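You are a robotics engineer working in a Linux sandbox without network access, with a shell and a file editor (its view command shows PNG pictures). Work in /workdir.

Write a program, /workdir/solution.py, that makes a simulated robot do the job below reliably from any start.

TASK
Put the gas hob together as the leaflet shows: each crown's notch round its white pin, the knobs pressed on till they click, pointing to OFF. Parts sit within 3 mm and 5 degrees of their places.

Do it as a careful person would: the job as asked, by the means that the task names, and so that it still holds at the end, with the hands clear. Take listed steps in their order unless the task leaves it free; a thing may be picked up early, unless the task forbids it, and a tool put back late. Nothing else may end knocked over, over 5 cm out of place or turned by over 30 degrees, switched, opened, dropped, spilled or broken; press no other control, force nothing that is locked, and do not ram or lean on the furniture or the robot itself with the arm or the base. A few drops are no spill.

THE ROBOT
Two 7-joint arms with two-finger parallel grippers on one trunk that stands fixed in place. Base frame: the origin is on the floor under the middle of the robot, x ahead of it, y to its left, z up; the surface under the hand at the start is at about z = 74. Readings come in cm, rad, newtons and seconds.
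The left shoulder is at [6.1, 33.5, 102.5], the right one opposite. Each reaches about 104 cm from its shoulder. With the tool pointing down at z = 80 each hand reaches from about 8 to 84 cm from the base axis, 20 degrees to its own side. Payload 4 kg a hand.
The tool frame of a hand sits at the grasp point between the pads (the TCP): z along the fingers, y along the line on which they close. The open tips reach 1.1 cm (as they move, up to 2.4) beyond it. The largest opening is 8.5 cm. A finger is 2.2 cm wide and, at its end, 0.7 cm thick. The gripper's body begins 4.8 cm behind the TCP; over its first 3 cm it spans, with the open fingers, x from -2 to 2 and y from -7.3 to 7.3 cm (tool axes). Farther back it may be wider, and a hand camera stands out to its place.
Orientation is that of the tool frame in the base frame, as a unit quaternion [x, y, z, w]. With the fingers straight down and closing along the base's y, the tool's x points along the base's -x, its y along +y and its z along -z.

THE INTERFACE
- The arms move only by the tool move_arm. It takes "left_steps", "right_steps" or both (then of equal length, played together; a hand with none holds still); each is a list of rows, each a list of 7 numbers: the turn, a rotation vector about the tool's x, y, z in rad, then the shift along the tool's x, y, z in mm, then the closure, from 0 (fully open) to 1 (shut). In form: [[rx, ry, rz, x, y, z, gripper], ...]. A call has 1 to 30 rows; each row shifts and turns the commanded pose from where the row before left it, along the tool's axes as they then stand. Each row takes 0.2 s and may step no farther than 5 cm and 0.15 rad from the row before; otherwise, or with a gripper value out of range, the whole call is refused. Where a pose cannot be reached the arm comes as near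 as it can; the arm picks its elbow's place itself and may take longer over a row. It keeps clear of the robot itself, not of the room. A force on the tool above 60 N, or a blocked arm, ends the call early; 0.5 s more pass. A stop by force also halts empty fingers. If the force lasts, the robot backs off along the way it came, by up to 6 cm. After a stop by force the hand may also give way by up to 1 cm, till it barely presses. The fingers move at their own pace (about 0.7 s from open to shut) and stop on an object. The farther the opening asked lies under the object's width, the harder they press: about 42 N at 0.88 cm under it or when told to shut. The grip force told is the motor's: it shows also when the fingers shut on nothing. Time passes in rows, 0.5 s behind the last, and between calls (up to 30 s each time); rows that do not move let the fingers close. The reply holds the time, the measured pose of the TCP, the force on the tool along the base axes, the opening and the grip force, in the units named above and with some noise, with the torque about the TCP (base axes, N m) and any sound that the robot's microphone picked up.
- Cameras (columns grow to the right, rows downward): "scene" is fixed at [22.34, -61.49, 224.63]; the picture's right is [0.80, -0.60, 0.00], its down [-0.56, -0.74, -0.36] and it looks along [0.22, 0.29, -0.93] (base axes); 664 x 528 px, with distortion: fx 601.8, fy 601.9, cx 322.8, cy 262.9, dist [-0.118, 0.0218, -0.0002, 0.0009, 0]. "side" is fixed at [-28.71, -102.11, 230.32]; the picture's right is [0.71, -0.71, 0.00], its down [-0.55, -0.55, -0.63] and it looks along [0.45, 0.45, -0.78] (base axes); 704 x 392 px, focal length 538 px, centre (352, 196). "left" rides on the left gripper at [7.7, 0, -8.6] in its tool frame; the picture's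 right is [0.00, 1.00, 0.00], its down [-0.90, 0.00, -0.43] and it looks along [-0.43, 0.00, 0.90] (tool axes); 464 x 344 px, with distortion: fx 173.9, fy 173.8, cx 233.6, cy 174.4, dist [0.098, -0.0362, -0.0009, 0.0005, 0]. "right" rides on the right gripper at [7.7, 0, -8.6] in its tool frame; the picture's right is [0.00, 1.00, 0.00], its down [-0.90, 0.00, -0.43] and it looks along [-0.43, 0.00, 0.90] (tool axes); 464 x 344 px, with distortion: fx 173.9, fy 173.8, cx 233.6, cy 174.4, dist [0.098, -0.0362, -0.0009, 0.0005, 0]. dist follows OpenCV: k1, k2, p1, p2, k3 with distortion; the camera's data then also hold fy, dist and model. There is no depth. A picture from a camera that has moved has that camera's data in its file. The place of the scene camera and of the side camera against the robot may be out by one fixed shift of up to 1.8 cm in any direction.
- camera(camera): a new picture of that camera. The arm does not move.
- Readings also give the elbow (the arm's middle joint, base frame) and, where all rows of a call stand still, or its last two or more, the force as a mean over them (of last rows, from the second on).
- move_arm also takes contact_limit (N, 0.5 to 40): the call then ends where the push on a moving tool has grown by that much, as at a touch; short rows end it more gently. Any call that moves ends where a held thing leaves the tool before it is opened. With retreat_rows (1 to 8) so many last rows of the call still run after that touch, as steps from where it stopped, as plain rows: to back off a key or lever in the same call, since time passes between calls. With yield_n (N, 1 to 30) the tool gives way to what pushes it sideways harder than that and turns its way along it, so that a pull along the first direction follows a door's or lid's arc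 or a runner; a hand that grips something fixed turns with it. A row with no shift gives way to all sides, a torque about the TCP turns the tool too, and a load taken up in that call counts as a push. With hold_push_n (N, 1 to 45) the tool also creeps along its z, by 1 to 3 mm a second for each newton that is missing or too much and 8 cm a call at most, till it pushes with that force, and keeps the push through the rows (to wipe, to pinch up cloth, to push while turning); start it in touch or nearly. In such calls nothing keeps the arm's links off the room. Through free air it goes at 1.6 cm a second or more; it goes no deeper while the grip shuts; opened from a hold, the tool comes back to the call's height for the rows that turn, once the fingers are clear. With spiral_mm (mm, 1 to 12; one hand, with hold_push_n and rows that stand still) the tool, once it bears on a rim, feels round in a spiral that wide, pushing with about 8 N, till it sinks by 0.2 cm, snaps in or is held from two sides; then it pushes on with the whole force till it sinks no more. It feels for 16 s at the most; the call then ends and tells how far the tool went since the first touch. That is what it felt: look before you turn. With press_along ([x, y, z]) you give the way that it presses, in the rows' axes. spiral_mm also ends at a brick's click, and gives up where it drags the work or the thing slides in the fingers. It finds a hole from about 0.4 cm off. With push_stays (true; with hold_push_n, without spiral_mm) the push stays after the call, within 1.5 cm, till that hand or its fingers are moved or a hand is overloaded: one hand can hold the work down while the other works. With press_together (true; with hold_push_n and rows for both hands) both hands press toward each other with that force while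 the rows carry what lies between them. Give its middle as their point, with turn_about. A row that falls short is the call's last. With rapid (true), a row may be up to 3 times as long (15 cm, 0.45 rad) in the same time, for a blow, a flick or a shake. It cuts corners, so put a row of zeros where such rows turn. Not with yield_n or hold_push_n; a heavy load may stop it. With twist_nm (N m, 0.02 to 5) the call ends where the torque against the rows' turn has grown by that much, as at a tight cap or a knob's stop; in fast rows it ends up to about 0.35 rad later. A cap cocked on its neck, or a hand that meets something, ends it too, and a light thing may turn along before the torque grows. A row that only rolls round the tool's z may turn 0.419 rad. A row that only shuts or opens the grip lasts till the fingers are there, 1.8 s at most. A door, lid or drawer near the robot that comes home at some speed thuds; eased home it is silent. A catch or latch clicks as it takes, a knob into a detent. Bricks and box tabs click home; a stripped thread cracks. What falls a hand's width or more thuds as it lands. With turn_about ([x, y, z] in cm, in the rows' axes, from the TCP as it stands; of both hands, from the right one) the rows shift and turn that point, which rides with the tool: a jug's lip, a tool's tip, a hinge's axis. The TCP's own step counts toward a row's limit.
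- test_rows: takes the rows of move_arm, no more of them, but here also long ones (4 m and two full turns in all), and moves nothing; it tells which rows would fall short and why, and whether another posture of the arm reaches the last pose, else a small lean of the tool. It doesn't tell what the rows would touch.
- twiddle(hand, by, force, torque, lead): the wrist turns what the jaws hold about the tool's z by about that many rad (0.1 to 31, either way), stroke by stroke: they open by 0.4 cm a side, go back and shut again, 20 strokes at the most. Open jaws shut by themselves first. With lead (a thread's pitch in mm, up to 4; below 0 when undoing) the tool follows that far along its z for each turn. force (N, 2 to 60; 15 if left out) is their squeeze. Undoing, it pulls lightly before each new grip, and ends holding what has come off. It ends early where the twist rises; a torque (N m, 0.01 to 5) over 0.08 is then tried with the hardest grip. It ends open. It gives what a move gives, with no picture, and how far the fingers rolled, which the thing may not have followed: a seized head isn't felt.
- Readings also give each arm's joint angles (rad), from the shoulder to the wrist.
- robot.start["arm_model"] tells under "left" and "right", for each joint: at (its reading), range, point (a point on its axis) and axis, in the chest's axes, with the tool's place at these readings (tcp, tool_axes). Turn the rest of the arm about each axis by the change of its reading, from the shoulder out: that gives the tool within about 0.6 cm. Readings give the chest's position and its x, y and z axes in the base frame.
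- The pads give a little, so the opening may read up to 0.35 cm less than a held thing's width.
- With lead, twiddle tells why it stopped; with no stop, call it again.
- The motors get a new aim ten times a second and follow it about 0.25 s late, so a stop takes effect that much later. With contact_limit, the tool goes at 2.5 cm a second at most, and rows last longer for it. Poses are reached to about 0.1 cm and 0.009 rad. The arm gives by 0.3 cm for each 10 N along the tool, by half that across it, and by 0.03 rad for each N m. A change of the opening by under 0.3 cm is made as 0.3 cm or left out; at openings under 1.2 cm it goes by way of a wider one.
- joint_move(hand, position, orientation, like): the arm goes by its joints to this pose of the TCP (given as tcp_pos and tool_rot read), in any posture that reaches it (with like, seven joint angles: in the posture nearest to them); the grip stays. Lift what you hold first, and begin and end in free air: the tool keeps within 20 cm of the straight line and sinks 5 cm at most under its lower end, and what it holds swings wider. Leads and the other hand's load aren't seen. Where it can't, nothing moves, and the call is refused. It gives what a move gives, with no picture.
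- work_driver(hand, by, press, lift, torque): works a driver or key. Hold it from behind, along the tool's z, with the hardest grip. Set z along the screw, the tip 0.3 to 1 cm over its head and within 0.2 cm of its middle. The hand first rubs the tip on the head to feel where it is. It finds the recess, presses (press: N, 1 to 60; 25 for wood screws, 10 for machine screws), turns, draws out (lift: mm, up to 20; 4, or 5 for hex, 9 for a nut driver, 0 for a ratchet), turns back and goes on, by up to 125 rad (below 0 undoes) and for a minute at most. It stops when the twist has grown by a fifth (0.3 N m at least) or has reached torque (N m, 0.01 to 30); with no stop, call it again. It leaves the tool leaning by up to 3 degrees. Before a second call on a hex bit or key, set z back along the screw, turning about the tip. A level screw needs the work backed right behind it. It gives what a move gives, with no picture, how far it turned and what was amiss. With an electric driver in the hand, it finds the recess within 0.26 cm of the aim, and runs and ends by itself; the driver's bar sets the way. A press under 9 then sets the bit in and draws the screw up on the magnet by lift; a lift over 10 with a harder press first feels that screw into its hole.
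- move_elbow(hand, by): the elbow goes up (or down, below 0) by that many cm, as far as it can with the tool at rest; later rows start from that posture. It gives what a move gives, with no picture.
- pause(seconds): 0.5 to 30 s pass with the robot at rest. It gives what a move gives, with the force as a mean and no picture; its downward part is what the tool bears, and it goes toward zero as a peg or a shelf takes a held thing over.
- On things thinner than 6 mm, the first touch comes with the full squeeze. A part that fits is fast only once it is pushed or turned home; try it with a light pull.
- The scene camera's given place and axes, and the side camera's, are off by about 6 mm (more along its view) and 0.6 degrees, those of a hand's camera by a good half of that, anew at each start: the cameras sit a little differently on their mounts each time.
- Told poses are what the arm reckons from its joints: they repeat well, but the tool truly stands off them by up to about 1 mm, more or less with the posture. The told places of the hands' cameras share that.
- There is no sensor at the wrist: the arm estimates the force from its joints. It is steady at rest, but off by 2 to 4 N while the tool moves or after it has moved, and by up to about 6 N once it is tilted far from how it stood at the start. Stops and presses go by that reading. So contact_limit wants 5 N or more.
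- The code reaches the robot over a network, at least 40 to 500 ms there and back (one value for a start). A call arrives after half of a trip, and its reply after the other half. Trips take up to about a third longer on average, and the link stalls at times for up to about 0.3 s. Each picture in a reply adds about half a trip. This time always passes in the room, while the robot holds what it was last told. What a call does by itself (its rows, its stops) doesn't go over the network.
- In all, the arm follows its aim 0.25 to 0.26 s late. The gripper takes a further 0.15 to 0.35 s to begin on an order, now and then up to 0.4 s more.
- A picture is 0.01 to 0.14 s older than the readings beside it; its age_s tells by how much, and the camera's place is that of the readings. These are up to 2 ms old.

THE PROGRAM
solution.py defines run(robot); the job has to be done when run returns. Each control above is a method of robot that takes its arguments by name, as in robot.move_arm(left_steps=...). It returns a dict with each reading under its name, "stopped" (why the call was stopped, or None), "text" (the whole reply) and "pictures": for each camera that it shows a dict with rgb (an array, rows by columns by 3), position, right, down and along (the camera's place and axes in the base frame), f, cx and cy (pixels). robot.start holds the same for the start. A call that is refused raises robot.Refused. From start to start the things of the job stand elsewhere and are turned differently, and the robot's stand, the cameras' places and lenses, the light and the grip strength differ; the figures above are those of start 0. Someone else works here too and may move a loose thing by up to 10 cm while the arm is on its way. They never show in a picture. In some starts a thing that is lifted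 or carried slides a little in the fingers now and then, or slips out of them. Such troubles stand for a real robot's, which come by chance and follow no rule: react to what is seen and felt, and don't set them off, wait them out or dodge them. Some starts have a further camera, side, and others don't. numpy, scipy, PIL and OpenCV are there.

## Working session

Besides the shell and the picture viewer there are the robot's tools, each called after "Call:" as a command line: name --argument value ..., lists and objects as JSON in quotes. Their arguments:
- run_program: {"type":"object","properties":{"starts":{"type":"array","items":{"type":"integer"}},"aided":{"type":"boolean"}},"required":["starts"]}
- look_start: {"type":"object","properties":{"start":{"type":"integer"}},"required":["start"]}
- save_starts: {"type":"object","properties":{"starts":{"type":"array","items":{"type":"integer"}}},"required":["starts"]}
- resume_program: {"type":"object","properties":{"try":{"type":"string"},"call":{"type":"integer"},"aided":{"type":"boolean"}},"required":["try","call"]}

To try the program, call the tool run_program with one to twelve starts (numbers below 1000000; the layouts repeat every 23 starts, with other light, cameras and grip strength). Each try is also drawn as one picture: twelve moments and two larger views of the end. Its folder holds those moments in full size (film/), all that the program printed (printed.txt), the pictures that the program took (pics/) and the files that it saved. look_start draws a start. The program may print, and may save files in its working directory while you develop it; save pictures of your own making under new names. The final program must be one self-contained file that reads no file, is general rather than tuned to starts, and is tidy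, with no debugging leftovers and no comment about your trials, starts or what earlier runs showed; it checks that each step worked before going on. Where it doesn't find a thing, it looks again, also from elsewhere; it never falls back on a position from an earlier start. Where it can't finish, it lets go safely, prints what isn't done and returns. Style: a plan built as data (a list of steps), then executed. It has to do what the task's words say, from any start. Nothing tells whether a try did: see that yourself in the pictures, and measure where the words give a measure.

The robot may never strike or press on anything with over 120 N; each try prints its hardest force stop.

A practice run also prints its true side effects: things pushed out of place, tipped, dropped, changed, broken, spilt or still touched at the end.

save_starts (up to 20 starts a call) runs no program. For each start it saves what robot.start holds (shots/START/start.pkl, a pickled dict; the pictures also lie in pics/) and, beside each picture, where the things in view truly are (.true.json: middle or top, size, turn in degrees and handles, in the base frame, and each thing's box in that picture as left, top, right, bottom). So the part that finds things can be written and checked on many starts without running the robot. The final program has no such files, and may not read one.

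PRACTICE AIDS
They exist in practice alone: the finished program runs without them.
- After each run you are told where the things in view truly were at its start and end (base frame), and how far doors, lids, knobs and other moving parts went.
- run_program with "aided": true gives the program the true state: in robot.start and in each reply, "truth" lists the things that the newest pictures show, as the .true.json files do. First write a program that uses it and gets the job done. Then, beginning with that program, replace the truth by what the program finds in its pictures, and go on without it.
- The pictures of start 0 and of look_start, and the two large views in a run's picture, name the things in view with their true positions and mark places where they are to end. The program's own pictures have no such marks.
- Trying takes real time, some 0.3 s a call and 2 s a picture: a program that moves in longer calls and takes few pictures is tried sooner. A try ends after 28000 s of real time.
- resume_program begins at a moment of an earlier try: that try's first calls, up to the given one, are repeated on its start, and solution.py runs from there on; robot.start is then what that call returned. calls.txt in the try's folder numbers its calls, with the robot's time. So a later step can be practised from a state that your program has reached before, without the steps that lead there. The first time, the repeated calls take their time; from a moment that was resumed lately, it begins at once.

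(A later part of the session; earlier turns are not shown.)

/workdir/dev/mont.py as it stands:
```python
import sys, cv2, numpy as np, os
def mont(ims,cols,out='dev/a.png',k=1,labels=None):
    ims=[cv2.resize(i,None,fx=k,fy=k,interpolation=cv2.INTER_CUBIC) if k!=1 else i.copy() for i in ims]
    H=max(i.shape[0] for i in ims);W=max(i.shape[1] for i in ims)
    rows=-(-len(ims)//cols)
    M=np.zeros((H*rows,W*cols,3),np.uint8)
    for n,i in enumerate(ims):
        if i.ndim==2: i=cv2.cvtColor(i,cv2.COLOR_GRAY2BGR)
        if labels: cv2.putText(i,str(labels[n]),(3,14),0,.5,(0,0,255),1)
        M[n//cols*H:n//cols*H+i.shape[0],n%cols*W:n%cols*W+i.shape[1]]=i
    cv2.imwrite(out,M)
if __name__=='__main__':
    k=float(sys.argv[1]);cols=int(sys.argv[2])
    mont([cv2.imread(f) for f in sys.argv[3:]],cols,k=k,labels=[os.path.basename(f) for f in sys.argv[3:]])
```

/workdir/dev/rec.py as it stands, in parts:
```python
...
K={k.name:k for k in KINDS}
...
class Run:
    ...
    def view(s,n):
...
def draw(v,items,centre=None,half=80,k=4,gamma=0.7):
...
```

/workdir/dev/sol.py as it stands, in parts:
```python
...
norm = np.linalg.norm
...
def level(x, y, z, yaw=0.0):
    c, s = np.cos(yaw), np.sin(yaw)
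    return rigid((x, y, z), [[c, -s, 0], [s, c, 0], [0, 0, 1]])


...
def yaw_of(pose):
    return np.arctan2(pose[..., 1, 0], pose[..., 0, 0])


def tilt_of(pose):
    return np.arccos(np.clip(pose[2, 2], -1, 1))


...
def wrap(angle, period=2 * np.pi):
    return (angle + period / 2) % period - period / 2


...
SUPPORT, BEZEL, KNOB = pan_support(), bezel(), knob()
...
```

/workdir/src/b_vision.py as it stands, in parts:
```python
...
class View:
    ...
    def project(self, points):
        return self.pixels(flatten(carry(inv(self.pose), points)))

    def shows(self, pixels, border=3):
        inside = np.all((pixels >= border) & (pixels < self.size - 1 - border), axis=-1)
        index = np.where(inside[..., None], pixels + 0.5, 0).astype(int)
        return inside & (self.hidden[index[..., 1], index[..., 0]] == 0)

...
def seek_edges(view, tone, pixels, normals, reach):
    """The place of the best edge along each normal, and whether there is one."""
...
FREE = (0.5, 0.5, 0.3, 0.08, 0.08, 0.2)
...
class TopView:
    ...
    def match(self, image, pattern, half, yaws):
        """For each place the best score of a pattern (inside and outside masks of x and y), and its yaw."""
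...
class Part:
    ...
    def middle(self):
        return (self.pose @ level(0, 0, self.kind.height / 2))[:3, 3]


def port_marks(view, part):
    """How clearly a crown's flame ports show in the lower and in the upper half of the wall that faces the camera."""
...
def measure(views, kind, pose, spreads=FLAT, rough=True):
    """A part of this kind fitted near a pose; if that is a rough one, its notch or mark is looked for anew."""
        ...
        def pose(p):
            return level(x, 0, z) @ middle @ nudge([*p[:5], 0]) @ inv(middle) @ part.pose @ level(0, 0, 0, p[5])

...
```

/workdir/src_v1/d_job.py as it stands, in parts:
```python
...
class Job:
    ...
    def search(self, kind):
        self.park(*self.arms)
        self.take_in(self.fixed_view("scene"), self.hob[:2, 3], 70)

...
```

Call:
run_program --starts '[18,19,20,21]' --aided true

```text
start 18: the program ran to its end; ended at 1431 s after 584 calls; force stops 0; side effects: none; picture: runs/014_start18/film.png
truly, at the start (base frame, cm): small burner crown middle [88.1, 45.3, 74.8], turned 123.0 degrees; small burner cap middle [73.6, -56.7, 74.7], turned -126.0 degrees; pan support middle [55.2, 23.5, 76.3], turned -85.0 degrees; medium burner crown middle [54.0, 49.0, 74.8], turned 169.0 degrees; medium burner cap middle [70.6, -44.6, 74.7], turned -72.0 degrees; pan support middle [76.8, 26.9, 76.3], turned 46.0 degrees; large burner crown middle [68.5, 45.8, 74.8], turned -98.0 degrees; large burner cap middle [54.4, -45.2, 74.7], turned -104.0 degrees; pan support middle [75.3, -32.5, 76.3], turned -1.0 degrees; knob bezel middle [54.9, -28.9, 74.4], turned -115.0 degrees; knob bezel middle [87.6, -35.4, 74.4], turned -137.0 degrees; knob bezel middle [48.4, 34.4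, 74.4], turned -4.0 degrees; hob knob middle [63.9, -35.3, 75.4], turned -107.0 degrees; hob knob middle [62.3, -45.3, 75.4], turned -64.0 degrees; hob knob middle [57.3, -36.2, 75.4], turned 74.0 degrees; gas hob middle [65.0, -5.0, 77.0], turned -90.0 degrees
truly, at the end (base frame, cm): small burner crown middle [57.3, 3.5, 79.4], turned -91.0 degrees; small burner cap middle [57.3, 3.5, 80.3], turned -81.0 degrees; pan support middle [57.2, 3.5, 80.3], turned -90.0 degrees; medium burner crown middle [73.0, 3.5, 79.4], turned -90.0 degrees; medium burner cap middle [73.1, 3.5, 80.3], turned -72.0 degrees; pan support middle [73.0, 3.5, 80.3], turned 90.0 degrees; large burner crown middle [73.1, -13.5, 79.4], turned 90.0 degrees; large burner cap middle [73.1, -13.5, 80.3], turned -105.0 degrees; pan support middle [72.9, -13.5, 80.3], turned 0.0 degrees; knob bezel middle [54.9, -28.9, 74.4], turned -115.0 degrees; knob bezel middle [87.6, -35.4, 74.4], turned -137.0 degrees; knob bezel middle [48.8, 47.0, 74.5], turned 136.0 degrees; hob knob middle [49.0, 34.0, 75.4], turned -150.0 degrees; hob knob middle [62.3, -45.3, 75.4], turned -64.0 degrees; hob knob middle [57.3, -36.2, 75.4], turned 74.0 degrees
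Trouble: the bezel does not go down into its seat.
Stopped: the bezel on the left spindle has been tried too often.
Not done: bezel on the left spindle.
Not done: bezel on the middle spindle.
Not done: bezel on the right spindle.
Not done: knob on the left spindle.
Not done: knob on the middle spindle.
Not done: knob on the right spindle.

start 19: the program ran to its end; ended at 1652 s after 574 calls; force stops 0; side effects: none; picture: runs/014_start19/film.png
truly, at the start (base frame, cm): small burner crown middle [76.9, 45.8, 74.8], turned 64.0 degrees; small burner cap middle [82.3, -50.4, 74.7], turned -121.0 degrees; pan support middle [53.5, 26.3, 76.3], turned 87.0 degrees; medium burner crown middle [49.2, 51.3, 74.8], turned -16.0 degrees; medium burner cap middle [86.3, -38.6, 74.7], turned -38.0 degrees; pan support middle [80.2, 31.8, 76.3], turned 28.0 degrees; large burner crown middle [61.2, 44.1, 74.8], turned -159.0 degrees; large burner cap middle [70.0, -41.2, 74.7], turned -174.0 degrees; pan support middle [73.4, -26.9, 76.3], turned -89.0 degrees; knob bezel middle [52.5, -25.3, 74.4], turned -67.0 degrees; knob bezel middle [59.4, -22.9, 74.4], turned 14.0 degrees; knob bezel middle [51.9, 42.9, 74.4], turned -145.0 degrees; hob knob middle [54.2, -49.5, 75.4], turned 106.0 degrees; hob knob middle [51.2, -38.9, 75.4], turned 94.0 degrees; hob knob middle [59.9, -34.4, 75.4], turned -55.0 degrees; gas hob middle [65.0, 0.0, 77.0], turned -90.0 degrees
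truly, at the end (base frame, cm): 
Trouble: the medium cap has slipped out of the fingers.
Trouble: the bezel is no longer where it was.
Trouble: the bezel is no longer where it was.
Trouble: the bezel is no longer where it was.
Stopped: the bezel is out of the fingers' reach.
Not done: bezel on the right spindle.
Not done: knob on the left spindle.
Not done: knob on the middle spindle.
Not done: knob on the right spindle.

start 20: the program ran to its end; ended at 1597 s after 644 calls; force stops 0; side effects: none; picture: runs/014_start20/film.png
truly, at the start (base frame, cm): small burner crown middle [57.6, 43.0, 74.8], turned -175.0 degrees; small burner cap middle [55.1, -50.3, 74.7], turned 18.0 degrees; pan support middle [53.1, 17.5, 76.3], turned -91.0 degrees; medium burner crown middle [49.7, 39.0, 74.8], turned 25.0 degrees; medium burner cap middle [57.2, -59.5, 74.7], turned 118.0 degrees; pan support middle [70.2, 16.8, 76.3], turned -85.0 degrees; large burner crown middle [65.2, 32.2, 74.8], turned 69.0 degrees; large burner cap middle [69.8, -58.9, 74.7], turned -100.0 degrees; pan support middle [81.4, -41.8, 76.3], turned 97.0 degrees; knob bezel middle [57.6, -32.2, 74.4], turned 125.0 degrees; knob bezel middle [69.0, -36.7, 74.4], turned -32.0 degrees; knob bezel middle [48.5, 31.1, 74.4], turned 157.0 degrees; hob knob middle [85.0, -57.0, 75.4], turned 124.0 degrees; hob knob middle [49.7, -43.1, 75.4], turned -3.0 degrees; hob knob middle [67.7, -46.1, 75.4], turned -123.0 degrees; gas hob middle [65.0, -10.0, 77.0], turned -90.0 degrees
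truly, at the end (base frame, cm): small burner crown middle [57.2, -1.4, 79.4], turned -91.0 degrees; small burner cap middle [57.2, -1.4, 80.3], turned 62.0 degrees; pan support middle [73.0, -1.5, 80.3], turned 180.0 degrees; medium burner crown middle [73.1, -1.5, 79.4], turned -91.0 degrees; medium burner cap middle [73.1, -1.5, 80.3], turned -74.0 degrees; pan support middle [57.2, -1.5, 80.3], turned -90.0 degrees; large burner crown middle [73.1, -18.5, 79.4], turned -91.0 degrees; large burner cap middle [73.1, -18.5, 80.3], turned -70.0 degrees; pan support middle [73.1, -18.5, 80.3], turned 90.0 degrees; knob bezel middle [55.0, -13.6, 78.4], turned 93.0 degrees; knob bezel middle [58.9, -18.8, 78.4], turned -5.0 degrees; knob bezel middle [54.9, -24.1, 78.5], turned -115.0 degrees; hob knob middle [55.0, -24.0, 80.4], turned -90.0 degrees; hob knob middle [55.0, -13.6, 80.4], turned -90.0 degrees; hob knob middle [58.8, -18.8, 80.4], turned -89.0 degrees

start 21: the program ran to its end; ended at 741 s after 303 calls; force stops 0; side effects: none; picture: runs/014_start21/film.png
truly, at the start (base frame, cm): small burner crown middle [81.5, 35.9, 74.8], turned 18.0 degrees; small burner cap middle [86.2, -48.3, 74.7], turned -131.0 degrees; pan support middle [55.3, 18.6, 76.3], turned 177.0 degrees; medium burner crown middle [70.6, 40.1, 74.8], turned 94.0 degrees; medium burner cap middle [73.6, -52.6, 74.7], turned -134.0 degrees; pan support middle [75.7, 18.7, 76.3], turned -88.0 degrees; large burner crown middle [65.6, 31.4, 74.8], turned 43.0 degrees; large burner cap middle [64.5, -51.8, 74.7], turned -176.0 degrees; pan support middle [70.0, -37.9, 76.3], turned -71.0 degrees; knob bezel middle [46.3, -39.5, 74.4], turned -144.0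 degrees; knob bezel middle [55.4, -35.5, 74.4], turned 170.0 degrees; knob bezel middle [49.3, 32.6, 74.4], turned -78.0 degrees; hob knob middle [51.1, -46.1, 75.4], turned -96.0 degrees; hob knob middle [57.4, -59.7, 75.4], turned -85.0 degrees; hob knob middle [83.2, -63.9, 75.4], turned -76.0 degrees; gas hob middle [65.0, -10.0, 77.0], turned -90.0 degrees
truly, at the end (base frame, cm): 
Trouble: the fingers did not close on the bezel as they should.
Trouble: there is something under the medium crown.
Trouble: there is something under the medium crown.
Stopped: the medium cap is out of the fingers' reach.
Not done: medium cap on the medium burner.
Not done: small cap on the small burner.
Not done: large cap on the large burner.
Not done: pan support on the medium burner.
Not done: pan support on the small burner.
Not done: pan support on the large burner.
Not done: bezel on the left spindle.
Not done: bezel on the middle spindle.
Not done: bezel on the right spindle.
Not done: knob on the left spindle.
Not done: knob on the middle spindle.
Not done: knob on the right spindle.
```

```bash
cd /workdir; cat > dev/brief.sh <<'E'
#!/bin/bash
# brief.sh DIR [from-pattern]
awk -v p="${2:-set_up}" '$0~p{f=1} f' /workdir/runs/$1/trace.txt | grep -E "^(< (look_for|choose|regard|inspect)|!|> (look_for|survey|hand_over|make_room|put_aside)|done|===)" | grep -v "^! advance\|^< look_for   " | sed -E 's/^< regard \([^)]*\)/regard/; s/ +/ /g; s/in hand \[[^]]*\]//; s/cpu 0\.[0-9]//' | cut -c1-215
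E
chmod +x dev/brief.sh; dev/brief.sh 014_start18 "=== normal" | grep -v "support\|small\|medium crown" | head -64
```

```text
=== normal work
< choose <left cost 1.22 final True w 5.3 lean 20 pick [54. 49.4 76.5] yaw -85 put [72.8 3.4 81.1] yaw 15> 
< inspect True truth [54.0, 49.0, 74.8] yaw 169.0 tilt 0 ERR [ 19.05 -45.49 4.57] dyaw 101.1 
< choose <left cost 1.53 final False w 4.6 lean 30 pick [87.6 45.2 76.7] yaw 17 put [ 53.2 -12.5 80.7] yaw -105> cpu 2.1
< choose <right cost 0.26 final True w 4.6 lean 0 pick [ 53.2 -12.9 80.4] yaw 77 put [57.3 3.5 81. ] yaw -15> 
< inspect True truth [88.1, 45.3, 74.8] yaw 123.0 tilt 0 ERR [-30.85 -41.82 4.57] dyaw 147.1 
> look_for <large crown [ 64.13 -29.96 73.97] yaw 0.0 tilt 0.0 s 0.00>
< look_for <large crown [ 62.16 -28.16 73.97] yaw 164.6 tilt 0.0 s 0.84> truth [68.5, 45.8, 74.8] yaw -98.0 tilt 0 ERR [ -6.34 -73.96 -0.03] dyaw -7.4 
< choose <right cost 0.46 final True w 6.0 lean 10 pick [ 62. -28.2 76.3] yaw 30 put [ 73. -13.6 80.9] yaw 45> 
regard held <large crown [ 73.05 -13.46 80.78] yaw -179.9 tilt 0.3 s 0.54>  truth [68.5, 45.8, 74.8] yaw -98.0 tilt 0 ERR [ 4.55 -59.26 6.78] dyaw 8.1 
< inspect True truth [68.5, 45.8, 74.8] yaw -98.0 tilt 0 ERR [ 4.58 -59.29 4.57] dyaw 8.1 
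done large crown on the large burner t=552.6 calls=226
> look_for <medium cap [55.09 35.37 73.97] yaw -2.5 tilt 0.0 s 1.00>
< look_for <medium cap [55.11 35.03 75.2 ] yaw 0.9 tilt 178.3 s 1.00> truth [55.0, 35.0, 74.7] yaw 58.0 tilt 180 ERR [ 0.1 0.04 -0.2 ] dyaw 
< choose <left cost 0.54 final False w 5.3 lean -1 pick [55.1 35. 76. ] yaw -59 put [55.1 35. 76. ] yaw -59> 
> hand_over left
> put_aside right
regard held <medium cap [58.07 -3.95 79.89] yaw 0.2 tilt 0.2 s 0.33>  truth [58.0, -3.9, 80.4] yaw -117.0 tilt 2 ERR [ 0.07 -0.05 0.19] dyaw 
> look_for <medium cap [58.05 -4.03 78.21] yaw 0.2 tilt 0.3 s 1.00>
< look_for <medium cap [58.12 -4.04 77.97] yaw 0.3 tilt 0.0 s 1.00> truth [58.0, -4.0, 78.7] yaw -117.0 tilt 0 ERR [ 0.12 -0.04 -0.03] dyaw 
< choose <left cost 0.58 final True w 5.3 lean 10 pick [58.1 -3.9 80.5] yaw -75 put [72.9 3.6 82.2] yaw -30> 
regard held <medium cap [66.06 3.55 80.87] yaw -29.9 tilt 0.4 s 1.00>  truth [66.1, 3.5, 81.6] yaw -72.0 tilt 0 ERR [-0.05 0.05 -0.03] dyaw 
< inspect True truth [73.1, 3.5, 80.3] yaw -72.0 tilt 0 ERR [-0.05 0.01 0.03] dyaw 
done medium cap on the medium burner t=680.2 calls=275
< choose <right cost 0.21 final True w 4.6 lean 10 pick [ 73.5 -56.7 76.7] yaw -15 put [57.1 3.4 82.3] yaw 30> 
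< inspect True truth [57.3, 3.5, 80.3] yaw -81.0 tilt 0 ERR [-0.05 -0.02 0.03] dyaw 
> look_for <large cap [ 54.49 -45.28 73.97] yaw 1.0 tilt 0.0 s 0.95>
< look_for <large cap [ 54.46 -45.25 73.97] yaw 0.9 tilt 0.0 s 1.00> truth [54.4, -45.2, 74.7] yaw -104.0 tilt 0 ERR [ 0.06 -0.05 -0.03] dyaw 
< choose <right cost 0.24 final True w 6.0 lean 10 pick [ 54.3 -45.3 76.4] yaw 16 put [ 73. -13.5 82. ] yaw 15> 
regard held <large cap [ 66.23 -13.54 81.06] yaw 15.2 tilt 0.3 s 0.74>  truth [66.1, -13.5, 81.8] yaw -105.0 tilt 1 ERR [ 0.14 -0.05 -0.04] dyaw 
< inspect True truth [73.1, -13.5, 80.3] yaw -105.0 tilt 0 ERR [-0.02 0.01 0.03] dyaw 
done large cap on the large burner t=754.9 calls=308
< choose <left cost 0.36 final True w 0.64 lean 10 pick [74.5 29.1 80. ] yaw -44 put [69.8 3.5 84. ] yaw 0> 
< inspect True truth [73.0, 3.5, 80.3] yaw 90.0 tilt 0 ERR [ 0.05 0.01 -0.03] dyaw 0.1 
< choose <left cost 0.03 final True w 0.64 lean 0 pick [58.2 23.8 79.9] yaw 5 put [60.3 3.5 83.9] yaw 0> 
< inspect True truth [57.2, 3.5, 80.3] yaw -90.0 tilt 0 ERR [ 0.05 -0.02 -0.03] dyaw 0.1 
< choose <right cost 0.22 final True w 0.64 lean 10 pick [ 72.2 -32.5 80. ] yaw -1 put [ 69.9 -13.5 84. ] yaw 0> 
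< inspect True truth [72.9, -13.5, 80.3] yaw 0.0 tilt 0 ERR [ 0.18 0.01 -0.03] dyaw 0.1 
> look_for <bezel [ 49.15 -26.79 73.97] yaw -1.7 tilt 0.0 s 0.71>
< look_for <bezel [ 49.18 -26.77 73.97] yaw -4.3 tilt 0.0 s 0.50> truth [49.0, -26.8, 74.5] yaw -179.0 tilt 180 ERR [ 0.18 0.03 -0.08] dyaw cpu 2.4
< choose <right cost 0.30 final True w 4.06 lean -0 pick [ 49.2 -26.8 76.4] yaw -49 put [55.1 -8.6 80.4] yaw 30> 
regard held <bezel [55.15 -8.47 81.19] yaw 30.3 tilt 0.4 s 0.63>  truth [54.9, -8.6, 81.3] yaw -100.0 tilt 180 ERR [0.25 0.13 0.34] dyaw 
regard held <bezel [55.26 -8.55 80.84] yaw 29.8 tilt 5.3 s 0.70>  truth [54.9, -8.7, 80.8] yaw -100.0 tilt 175 ERR [0.33 0.13 0.49] dyaw 
! seat_part: the bezel does not go down into its seat
> put_aside right
regard held <bezel [ 53.1 -13.03 79.97] yaw 29.8 tilt 0.2 s 0.62>  truth [52.7, -13.2, 80.0] yaw -100.0 tilt 180 ERR [0.4 0.17 0.42] dyaw 
> look_for <bezel [ 53.12 -13.01 78.44] yaw 30.3 tilt 0.2 s 1.00>
< look_for <bezel [ 52.9 -13.22 78.12] yaw -2.4 tilt 5.6 s 0.65> truth [52.8, -13.2, 78.5] yaw -100.0 tilt 180 ERR [ 0.06 -0.04 0.06] dyaw cpu 2.5
< choose <left cost 0.15 final False w 4.06 lean 5 pick [ 52.7 -13.3 80.5] yaw 13 put [49. 47. 76.4] yaw 15> 
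regard held <bezel [49.09 46.97 76.29] yaw 15.3 tilt 4.3 s 0.60>  truth [48.8, 46.9, 76.3] yaw -96.0 tilt 174 ERR [0.33 0.08 0.44] dyaw 
> look_for <bezel [49.05 46.98 74.51] yaw 15.3 tilt 0.1 s 1.00>
< look_for <bezel [48.63 46.95 74.18] yaw -1.2 tilt 7.5 s 0.68> truth [48.6, 46.9, 74.5] yaw -95.0 tilt 180 ERR [ 0.03 -0.01 0.12] dyaw cpu 1.8
< choose <left cost 0.18 final False w 4.06 lean 8 pick [48.6 46.6 76.6] yaw 89 put [49. 47. 76.4] yaw 15> 
regard held <bezel [49.11 46.96 76.07] yaw 14.9 tilt 7.2 s 0.68>  truth [49.0, 46.9, 76.2] yaw -168.0 tilt 173 ERR [0.17 0.08 0.32] dyaw 
> look_for <bezel [49.06 46.96 74.34] yaw 14.9 tilt 0.1 s 1.00>
< look_for <bezel [48.84 47.03 74.16] yaw -1.2 tilt 7.8 s 0.70> truth [48.9, 46.9, 74.5] yaw -167.0 tilt 180 ERR [-0.06 0.06 0.11] dyaw cpu 2.1
< choose <left cost 0.14 final False w 4.06 lean 8 pick [48.8 46.7 76.5] yaw 74 put [49. 47. 76.4] yaw 15> 
regard held <bezel [49.12 46.95 76.24] yaw 15.1 tilt 6.1 s 0.70>  truth [48.9, 46.9, 76.3] yaw 134.0 tilt 172 ERR [0.26 0.06 0.39] dyaw 
> look_for <bezel [48.99 46.97 74.48] yaw 15.0 tilt 0.3 s 1.00>
< look_for <bezel [48.79 46.94 74.17] yaw -1.7 tilt 7.3 s 0.68> truth [48.8, 46.9, 74.5] yaw 134.0 tilt 178 ERR [-0.02 -0.01 0.11] dyaw cpu 1.9
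< choose <left cost 0.12 final False w 4.06 lean 7 pick [48.7 46.6 76.6] yaw 73 put [49. 47. 76.4] yaw 15> 
regard held <bezel [49.04 46.96 76.05] yaw 14.7 tilt 7.4 s 0.61>  truth [48.9, 46.9, 76.2] yaw 75.0 tilt 173 ERR [0.2 0.08 0.29] dyaw 
> look_for <bezel [49.05 47.05 74.34] yaw 15.0 tilt 0.1 s 1.00>
< look_for <bezel [48.91 47.01 74.2 ] yaw 0.3 tilt 8.5 s 0.68> truth [48.9, 47.0, 74.5] yaw 75.0 tilt 179 ERR [ 0.01 -0.06 0.15] dyaw cpu 2.0
```

```bash
cd /workdir; awk '/=== normal/{f=1} f' runs/014_start18/trace.txt | grep -A22 "look_for <large crown \[ 64" | grep -v move_arm | cut -c1-200; for s in 19 20 21; do echo "--- $s"; dev/brief.sh 014_start$s "=== normal" | grep -A1 -E "^> look_for <(large crown|medium cap|knob)" | grep -v "^--" | head -12 | cut -c1-170; done
```

```text
> look_for <large crown [ 64.13 -29.96  73.97] yaw 0.0 tilt 0.0 s 0.00>
  #209 camera right pic 51
> take_in view [ 64.129 -29.963] 16
< take_in [<knob [ 62.43 -45.37  73.97] yaw 25.1 tilt 0.0 s 0.98>, <knob [ 57.36 -36.25  73.97] yaw 162.6 tilt 0.0 s 0.98>, <pan support [ 75.42 -32.53  73.97] yaw -1.1 tilt 0.0 s 0.97>, <large cap [ 
  #211 camera right pic 52
  #214 camera right pic 53
> take_in_fallen [view, view, view] large crown [ 62.157 -28.159] <large crown [ 62.16 -28.16  73.97] yaw 164.6 tilt 0.0 s 0.84>
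< take_in_fallen <large crown [ 62.16 -28.16  73.97] yaw 164.6 tilt 0.0 s 0.84> truth [68.5, 45.8, 74.8] yaw -98.0 tilt 0 ERR [ -6.34 -73.96  -0.03] dyaw -7.4 cpu 0.1
< look_for <large crown [ 62.16 -28.16  73.97] yaw 164.6 tilt 0.0 s 0.84> truth [68.5, 45.8, 74.8] yaw -98.0 tilt 0 ERR [ -6.34 -73.96  -0.03] dyaw -7.4 cpu 0.9
> choose <large crown [ 62.16 -28.16  73.97] yaw 164.6 tilt 0.0 s 0.84> large crown on the large burner
< choose <right cost 0.46 final True w 6.0 lean 10 pick [ 62.  -28.2  76.3] yaw 30 put [ 73.  -13.6  80.9] yaw 45>  cpu 0.1
> pick <large crown [ 62.16 -28.16  73.97] yaw 164.6 tilt 0.0 s 0.84> <right cost 0.46 final True w 6.0 lean 10 pick [ 62.  -28.2  76.3] yaw 30 put [ 73.  -13.6  80.9] yaw 45>
  #216 camera right pic 54
  lower empty touch False miss [ 0.08  0.04 -0.03]
< pick   cpu 0.1
--- 19
> look_for <large crown [ 51.04 -34.02 74.01] yaw 0.0 tilt 0.0 s 0.00>
> look_for <large crown [ 48.9 -31.86 74.01] yaw -179.5 tilt 0.0 s 0.97>
< look_for <large crown [ 48.97 -31.81 75.62] yaw -179.1 tilt 177.4 s 0.87> truth [48.9, -31.8, 74.8] yaw 90.0 tilt 180 ERR [ 0.04 -0.02 0.02] dyaw -179.1 
> look_for <large crown [60.99 -2.99 77.96] yaw 14.8 tilt 0.2 s 1.00>
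< look_for <large crown [61.06 -2.84 78.01] yaw 19.4 tilt 0.0 s 0.74> truth [48.9, -31.8, 74.8] yaw 90.0 tilt 180 ERR [12.16 28.96 4.01] dyaw 19.4 cpu 2.6
> look_for <medium cap [57.96 36. 74.01] yaw 0.0 tilt 0.0 s 0.00>
< look_for <medium cap [55.98 37.99 75.32] yaw 0.8 tilt 179.4 s 1.00> truth [55.9, 38.0, 74.7] yaw 139.0 tilt 180 ERR [ 0.08 -0.01 -0.08] dyaw 
> look_for <medium cap [56.04 38.01 74.01] yaw 0.0 tilt 0.0 s 0.00>
< look_for <medium cap [55.88 37.87 73.58] yaw -0.1 tilt 1.6 s 1.00> truth [55.9, 38.0, 74.7] yaw 139.0 tilt 180 ERR [-0.01 -0.11 -0.42] dyaw 
> look_for <medium cap [52.94 -9.03 77.59] yaw -44.9 tilt 0.2 s 1.00>
< look_for <medium cap [52.96 -9.03 79.35] yaw 3.3 tilt 179.2 s 1.00> truth [55.9, 38.0, 74.7] yaw 139.0 tilt 180 ERR [ -2.94 -47.02 3.95] dyaw 
> look_for <medium cap [53. -9.05 78.04] yaw -29.7 tilt 0.0 s 1.00>
--- 20
> look_for <large crown [ 50.97 -35.06 73.93] yaw 0.0 tilt 0.0 s 0.00>
< look_for <large crown [ 48.89 -33.06 75.62] yaw -30.8 tilt 177.9 s 0.88> truth [65.2, 32.2, 74.8] yaw 69.0 tilt 0 ERR [-16.29 -65.24 0.02] dyaw -9.8 
> look_for <large crown [63.03 28.02 73.95] yaw 0.0 tilt 0.5 s 1.00>
< look_for <large crown [62.98 28.05 73.93] yaw 0.5 tilt 0.0 s 0.99> truth [65.2, 32.2, 74.8] yaw 69.0 tilt 0 ERR [-2.22 -4.15 -0.07] dyaw 21.5 
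> look_for <large crown [ 61.09 -13.03 77.99] yaw -89.9 tilt 0.3 s 1.00>
< look_for <large crown [ 60.99 -13. 77.93] yaw -88.5 tilt 0.0 s 0.69> truth [65.2, 32.2, 74.8] yaw 69.0 tilt 0 ERR [ -4.21 -45.2 3.93] dyaw -67.5 cpu 3.3
> look_for <medium cap [55.17 28.97 73.93] yaw 0.3 tilt 0.0 s 1.00>
< look_for <medium cap [54.99 28.94 75.27] yaw 0.8 tilt 178.9 s 1.00> truth [55.0, 28.9, 74.7] yaw -14.0 tilt 180 ERR [-0.01 0.05 -0.13] dyaw 
> look_for <medium cap [57.99 -8.92 78.09] yaw -14.9 tilt 0.3 s 1.00>
< look_for <medium cap [57.98 -8.96 77.93] yaw -0.7 tilt 0.0 s 1.00> truth [55.0, 28.9, 74.7] yaw -14.0 tilt 180 ERR [ 2.98 -37.86 3.93] dyaw 
> look_for <knob [51.02 26.03 73.93] yaw 0.0 tilt 0.0 s 0.00>
< look_for <knob [49.02 28.04 76.82] yaw 115.5 tilt 179.4 s 0.99> truth [49.1, 28.0, 75.4] yaw 29.0 tilt 180 ERR [-0.07 0.04 -0.03] dyaw -3.5 cpu 2.2
--- 21
> look_for <large crown [ 59.01 -45.03 73.88] yaw 0.0 tilt 0.0 s 0.00>
< look_for <large crown [ 56.9 -42.99 75.43] yaw -62.1 tilt 179.1 s 0.84> truth [65.6, 31.4, 74.8] yaw 43.0 tilt 0 ERR [ -8.68 -74.38 -0.17] dyaw -15.1 cpu 1.0
> look_for <large crown [60.72 37.12 74.25] yaw 150.0 tilt 0.1 s 1.00>
< look_for <large crown [60.58 37.04 73.88] yaw 153.3 tilt 0.0 s 0.99> truth [65.6, 31.4, 74.8] yaw 43.0 tilt 0 ERR [-5.02 5.64 -0.12] dyaw -159.7 
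> look_for <medium cap [55.99 29.95 73.88] yaw -0.5 tilt 0.0 s 1.00>
< look_for <medium cap [55.85 29.94 75.35] yaw 1.6 tilt 178.4 s 0.90> truth [56.1, 30.0, 74.7] yaw 150.0 tilt 180 ERR [-0.26 -0.07 -0.05] dyaw 
```

```bash
cd /workdir; cat > dev/x8.py <<'E'
from rec import *
from mont import mont
ims=[];L=[]
for st in (18,19,20,21):
    r=Run(14,st)
    for tag in ('upright','upturned'):
        for n in [n for n in r.notes if n[0]==tag and n[2]=='bezel'][-3:]:
            v=r.view(n[1]); c=Part(K[n[2]],n[3]).middle()
            ims.append(draw(v,[],c,half=33,k=3,gamma=1));L.append(f'{st} {tag[2:]} {n[1]}')
mont(ims,6,labels=L)
E
python3 dev/x8.py
```

```text
(no output)
```

View /workdir/dev/a.png

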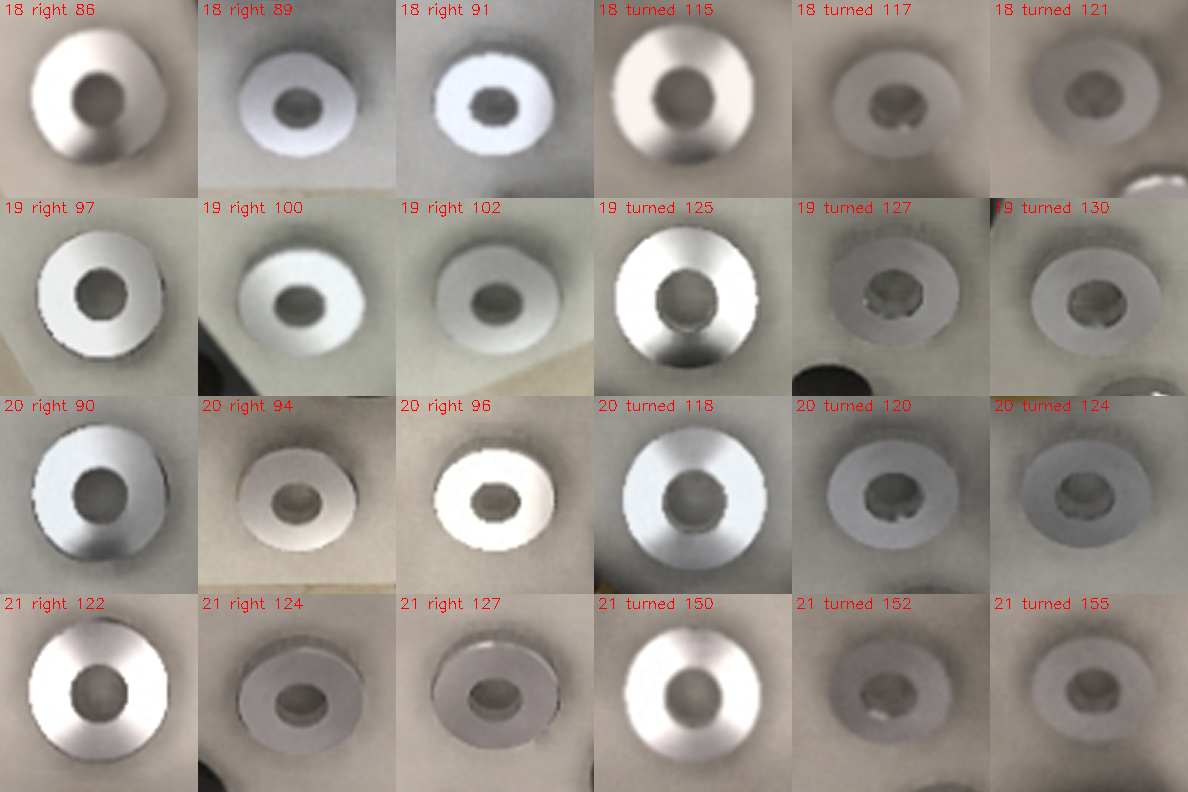

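```bash
cd /workdir; cat > dev/x9.py <<'E'
from rec import *
from scipy.optimize import least_squares
def circ(views,c,r0,z0,skip=None):
    """fit x,y,z,r of a circle to edges in views"""
    p=np.array([c[0],c[1],z0,r0]); a=np.linspace(0,2*np.pi,90,endpoint=False)
    if skip is not None: a=a[np.abs(wrap(a-skip))>0.5]
    P=lambda p,a=a:np.c_[p[0]+p[3]*np.cos(a),p[1]+p[3]*np.sin(a),np.full(len(a),p[2])]
    for reach in (3,2,2):
        M=[]
        for v in views:
            px=v.project(P(p)); t=v.project(P(p,a+0.01))-px; n=t[:,::-1]*(1,-1)/norm(t,axis=1,keepdims=True)
            e,f=seek_edges(v,'any',px,n,reach); f&=v.shows(px); M.append((v,e,n,f))
        res=lambda q:np.concatenate([((v.project(P(q))-e)*n).sum(1)[f] for v,e,n,f in M])
        p=least_squares(res,p,loss='cauchy',f_scale=.4).x
    return p,np.mean(np.abs(res(p))<.6)
for st in (18,19,20,21):
    r=Run(14,st)
    for tag,name in (('upright','bezel'),('upturned','bezel'),('upturned','large crown')):
        N=[n for n in r.notes if n[0]==tag and n[2]==name][-3:]
        if not N: continue
        V=[r.view(n[1]) for n in N]; k=K[name]; c=Part(k,N[0][3]).middle()
        zt=float(re.search(r'look_for <medium cap \[\s*\S+\s+\S+\s+(\S+?)\s*\]',r.trace).group(1))
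        P=measure(V[:1],k,level(c[0],c[1],zt)); c=P.pose[:3,3]
        out=[]
        for rr in ((0.9,2.05) if k is BEZEL else (k.radius-1.05,k.radius-.03)):
            p,s=circ(V,c,rr,zt+k.height,None if k is BEZEL else yaw_of(P.pose)); out.append(f'r {p[3]:.3f} z {p[2]-zt:.2f} s {s:.2f}')
        print(st,tag,name,out,round(P.share,2))
        if name!='bezel':
            P3=measure(V,k,P.pose,FREE,rough=False); print('   ports',[port_marks(v,P3).round(1) for v in V],P3.share,np.degrees(tilt_of(P3.pose)))
E
python3 dev/x9.py
```

```text
18 upright bezel ['r 0.825 z 0.93 s 1.00', 'r 2.015 z 0.89 s 0.87'] 0.98
18 upturned bezel ['r 0.943 z 0.94 s 0.94', 'r 2.106 z 0.92 s 0.93'] 0.47
18 upturned large crown ['r 1.998 z 1.60 s 0.99', 'r 3.007 z 1.57 s 1.00'] 0.73
   ports [array([0., 0.]), array([24.2,  3.1]), array([26.3,  2.8])] 0.877488514548239 2.1047164527776756
19 upright bezel ['r 0.836 z 0.93 s 1.00', 'r 2.019 z 0.89 s 0.80'] 1.0
19 upturned bezel ['r 0.954 z 0.94 s 0.95', 'r 2.101 z 0.92 s 0.95'] 0.52
19 upturned large crown ['r 2.006 z 1.62 s 0.91', 'r 2.995 z 1.61 s 0.99'] 0.81
   ports [array([0., 0.]), array([27.8,  0.9]), array([42.9,  0.9])] 0.8320610687022901 1.372096685161778
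20 upright bezel ['r 0.844 z 0.93 s 0.97', 'r 2.030 z 0.83 s 0.79'] 0.98
20 upturned bezel ['r 0.957 z 0.99 s 0.96', 'r 2.096 z 0.94 s 0.99'] 0.47
20 upturned large crown ['r 2.004 z 1.64 s 0.94', 'r 2.994 z 1.62 s 1.00'] 0.63
   ports [array([0., 0.]), array([46.5,  1.1]), array([55.2,  1.7])] 0.8166666666666667 1.3711374854706744
21 upright bezel ['r 0.851 z 1.03 s 0.93', 'r 2.024 z 0.94 s 0.59'] 0.99
21 upturned bezel ['r 0.940 z 0.82 s 0.77', 'r 2.120 z 0.82 s 0.74'] 0.53
21 upturned large crown ['r 1.994 z 1.65 s 0.86', 'r 2.986 z 1.60 s 0.92'] 0.79
   ports [array([0., 0.]), array([32.3,  1.6]), array([16.4,  2.7])] 0.8787878787878788 1.716536465642422
```

```bash
cd /workdir; cat > dev/fallen_cases.py <<'E'
from rec import *
def cases(runs):
    for run,st in runs:
        r=Run(run,st);t=r.trace.split('\n')
        for i,l in enumerate(t):
            m=re.match(r'> take_in_fallen \[.*?\] (.*?) \[(.*?)\] (.*)',l)
            if m:
                ns=[int(x) for x in re.findall(r'#(\d+) camera (?:left|right)','\n'.join(t[:i]))[-3:]]
                c=np.array(list(map(float,m.group(2).split())))
                lk=re.match(r'<.*?\[(.*?)\] yaw (\S+)',m.group(3))
                likely=lk and Part(K[m.group(1)],level(*map(float,lk.group(1).split()),np.radians(float(lk.group(2)))))
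                yield r,f'{run}_{st}_{ns[0]}',ns,K[m.group(1)],c,likely,t[i+1]
if __name__=='__main__':
    from mont import mont
    ims=[];L=[]
    for r,name,ns,k,c,likely,res in cases([(14,18),(14,19)]):
        if k.family in('cap','crown') and likely:
            V=[r.view(n) for n in ns];P=measure(V,k,likely.pose,FREE,rough=False)
            mk=[np.round((port_marks if k.family=='crown' else spigot_mark)(v,P),3).tolist() for v in V]
            print(name,k.name,P.pose[:3,3],round(P.share,2),mk,res[17:75])
            if 'tilt 1.6' in res or '164.6' in res:
                ims+=[draw(v,[],P.middle(),half=45,k=3) for v in V];L+=ns
    mont(ims,3,labels=L)
E
python3 dev/fallen_cases.py
```

```text
14_18_187 small crown [ 53.177 -12.925  77.932] 0.79 [[0.0, 0.0], [4.653, 31.013], [7.262, 32.271]] <small crown [ 53.17 -12.94  77.97] yaw -88.3 tilt 0.0 s 0
14_18_209 large crown [ 62.127 -28.128  74.023] 0.85 [[0.0, 0.0], [3.153, 0.866], [4.359, 1.819]] <large crown [ 62.16 -28.16  73.97] yaw 164.6 tilt 0.0 s 0
14_18_228 medium cap [55.068 35.057 73.443] 1.0 [0.02800000086426735, 0.03999999910593033, 0.06599999964237213] <medium cap [55.11 35.03 75.2 ] yaw 0.9 tilt 178.3 s 1.00>
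14_18_254 medium cap [58.127 -4.06  77.979] 1.0 [0.010999999940395355, 0.008999999612569809, 0.007000000216066837] <medium cap [58.12 -4.04 77.97] yaw 0.3 tilt 0.0 s 1.00> t
14_19_196 large crown [ 48.903 -31.825  74.023] 0.87 [[0.0, 0.0], [16.518, 1.156], [13.815, 1.938]] <large crown [ 48.97 -31.81  75.62] yaw -179.1 tilt 177.4 
14_19_225 large crown [61.046 -2.791 77.998] 0.78 [[0.0, 0.0], [6.211, 25.776], [8.063, 27.923]] <large crown [61.06 -2.84 78.01] yaw 19.4 tilt 0.0 s 0.74>
14_19_246 medium cap [55.991 38.001 73.56 ] 1.0 [0.13300000131130219, 0.052000001072883606, 0.039000000804662704] <medium cap [55.98 37.99 75.32] yaw 0.8 tilt 179.4 s 1.00>
14_19_262 medium cap [55.877 37.874 73.576] 1.0 [0.057999998331069946, 0.028999999165534973, 0.03200000151991844] <medium cap [55.88 37.87 73.58] yaw -0.1 tilt 1.6 s 1.00> 
14_19_280 medium cap [52.947 -9.013 77.59 ] 1.0 [0.07699999958276749, 0.04500000178813934, 0.04600000008940697] <medium cap [52.96 -9.03 79.35] yaw 3.3 tilt 179.2 s 1.00>
14_19_306 medium cap [53.034 -9.092 78.052] 0.99 [0.012000000104308128, 0.009999999776482582, 0.009999999776482582] <medium cap [53.03 -9.09 78.01] yaw 1.7 tilt 0.0 s 1.00> t
```

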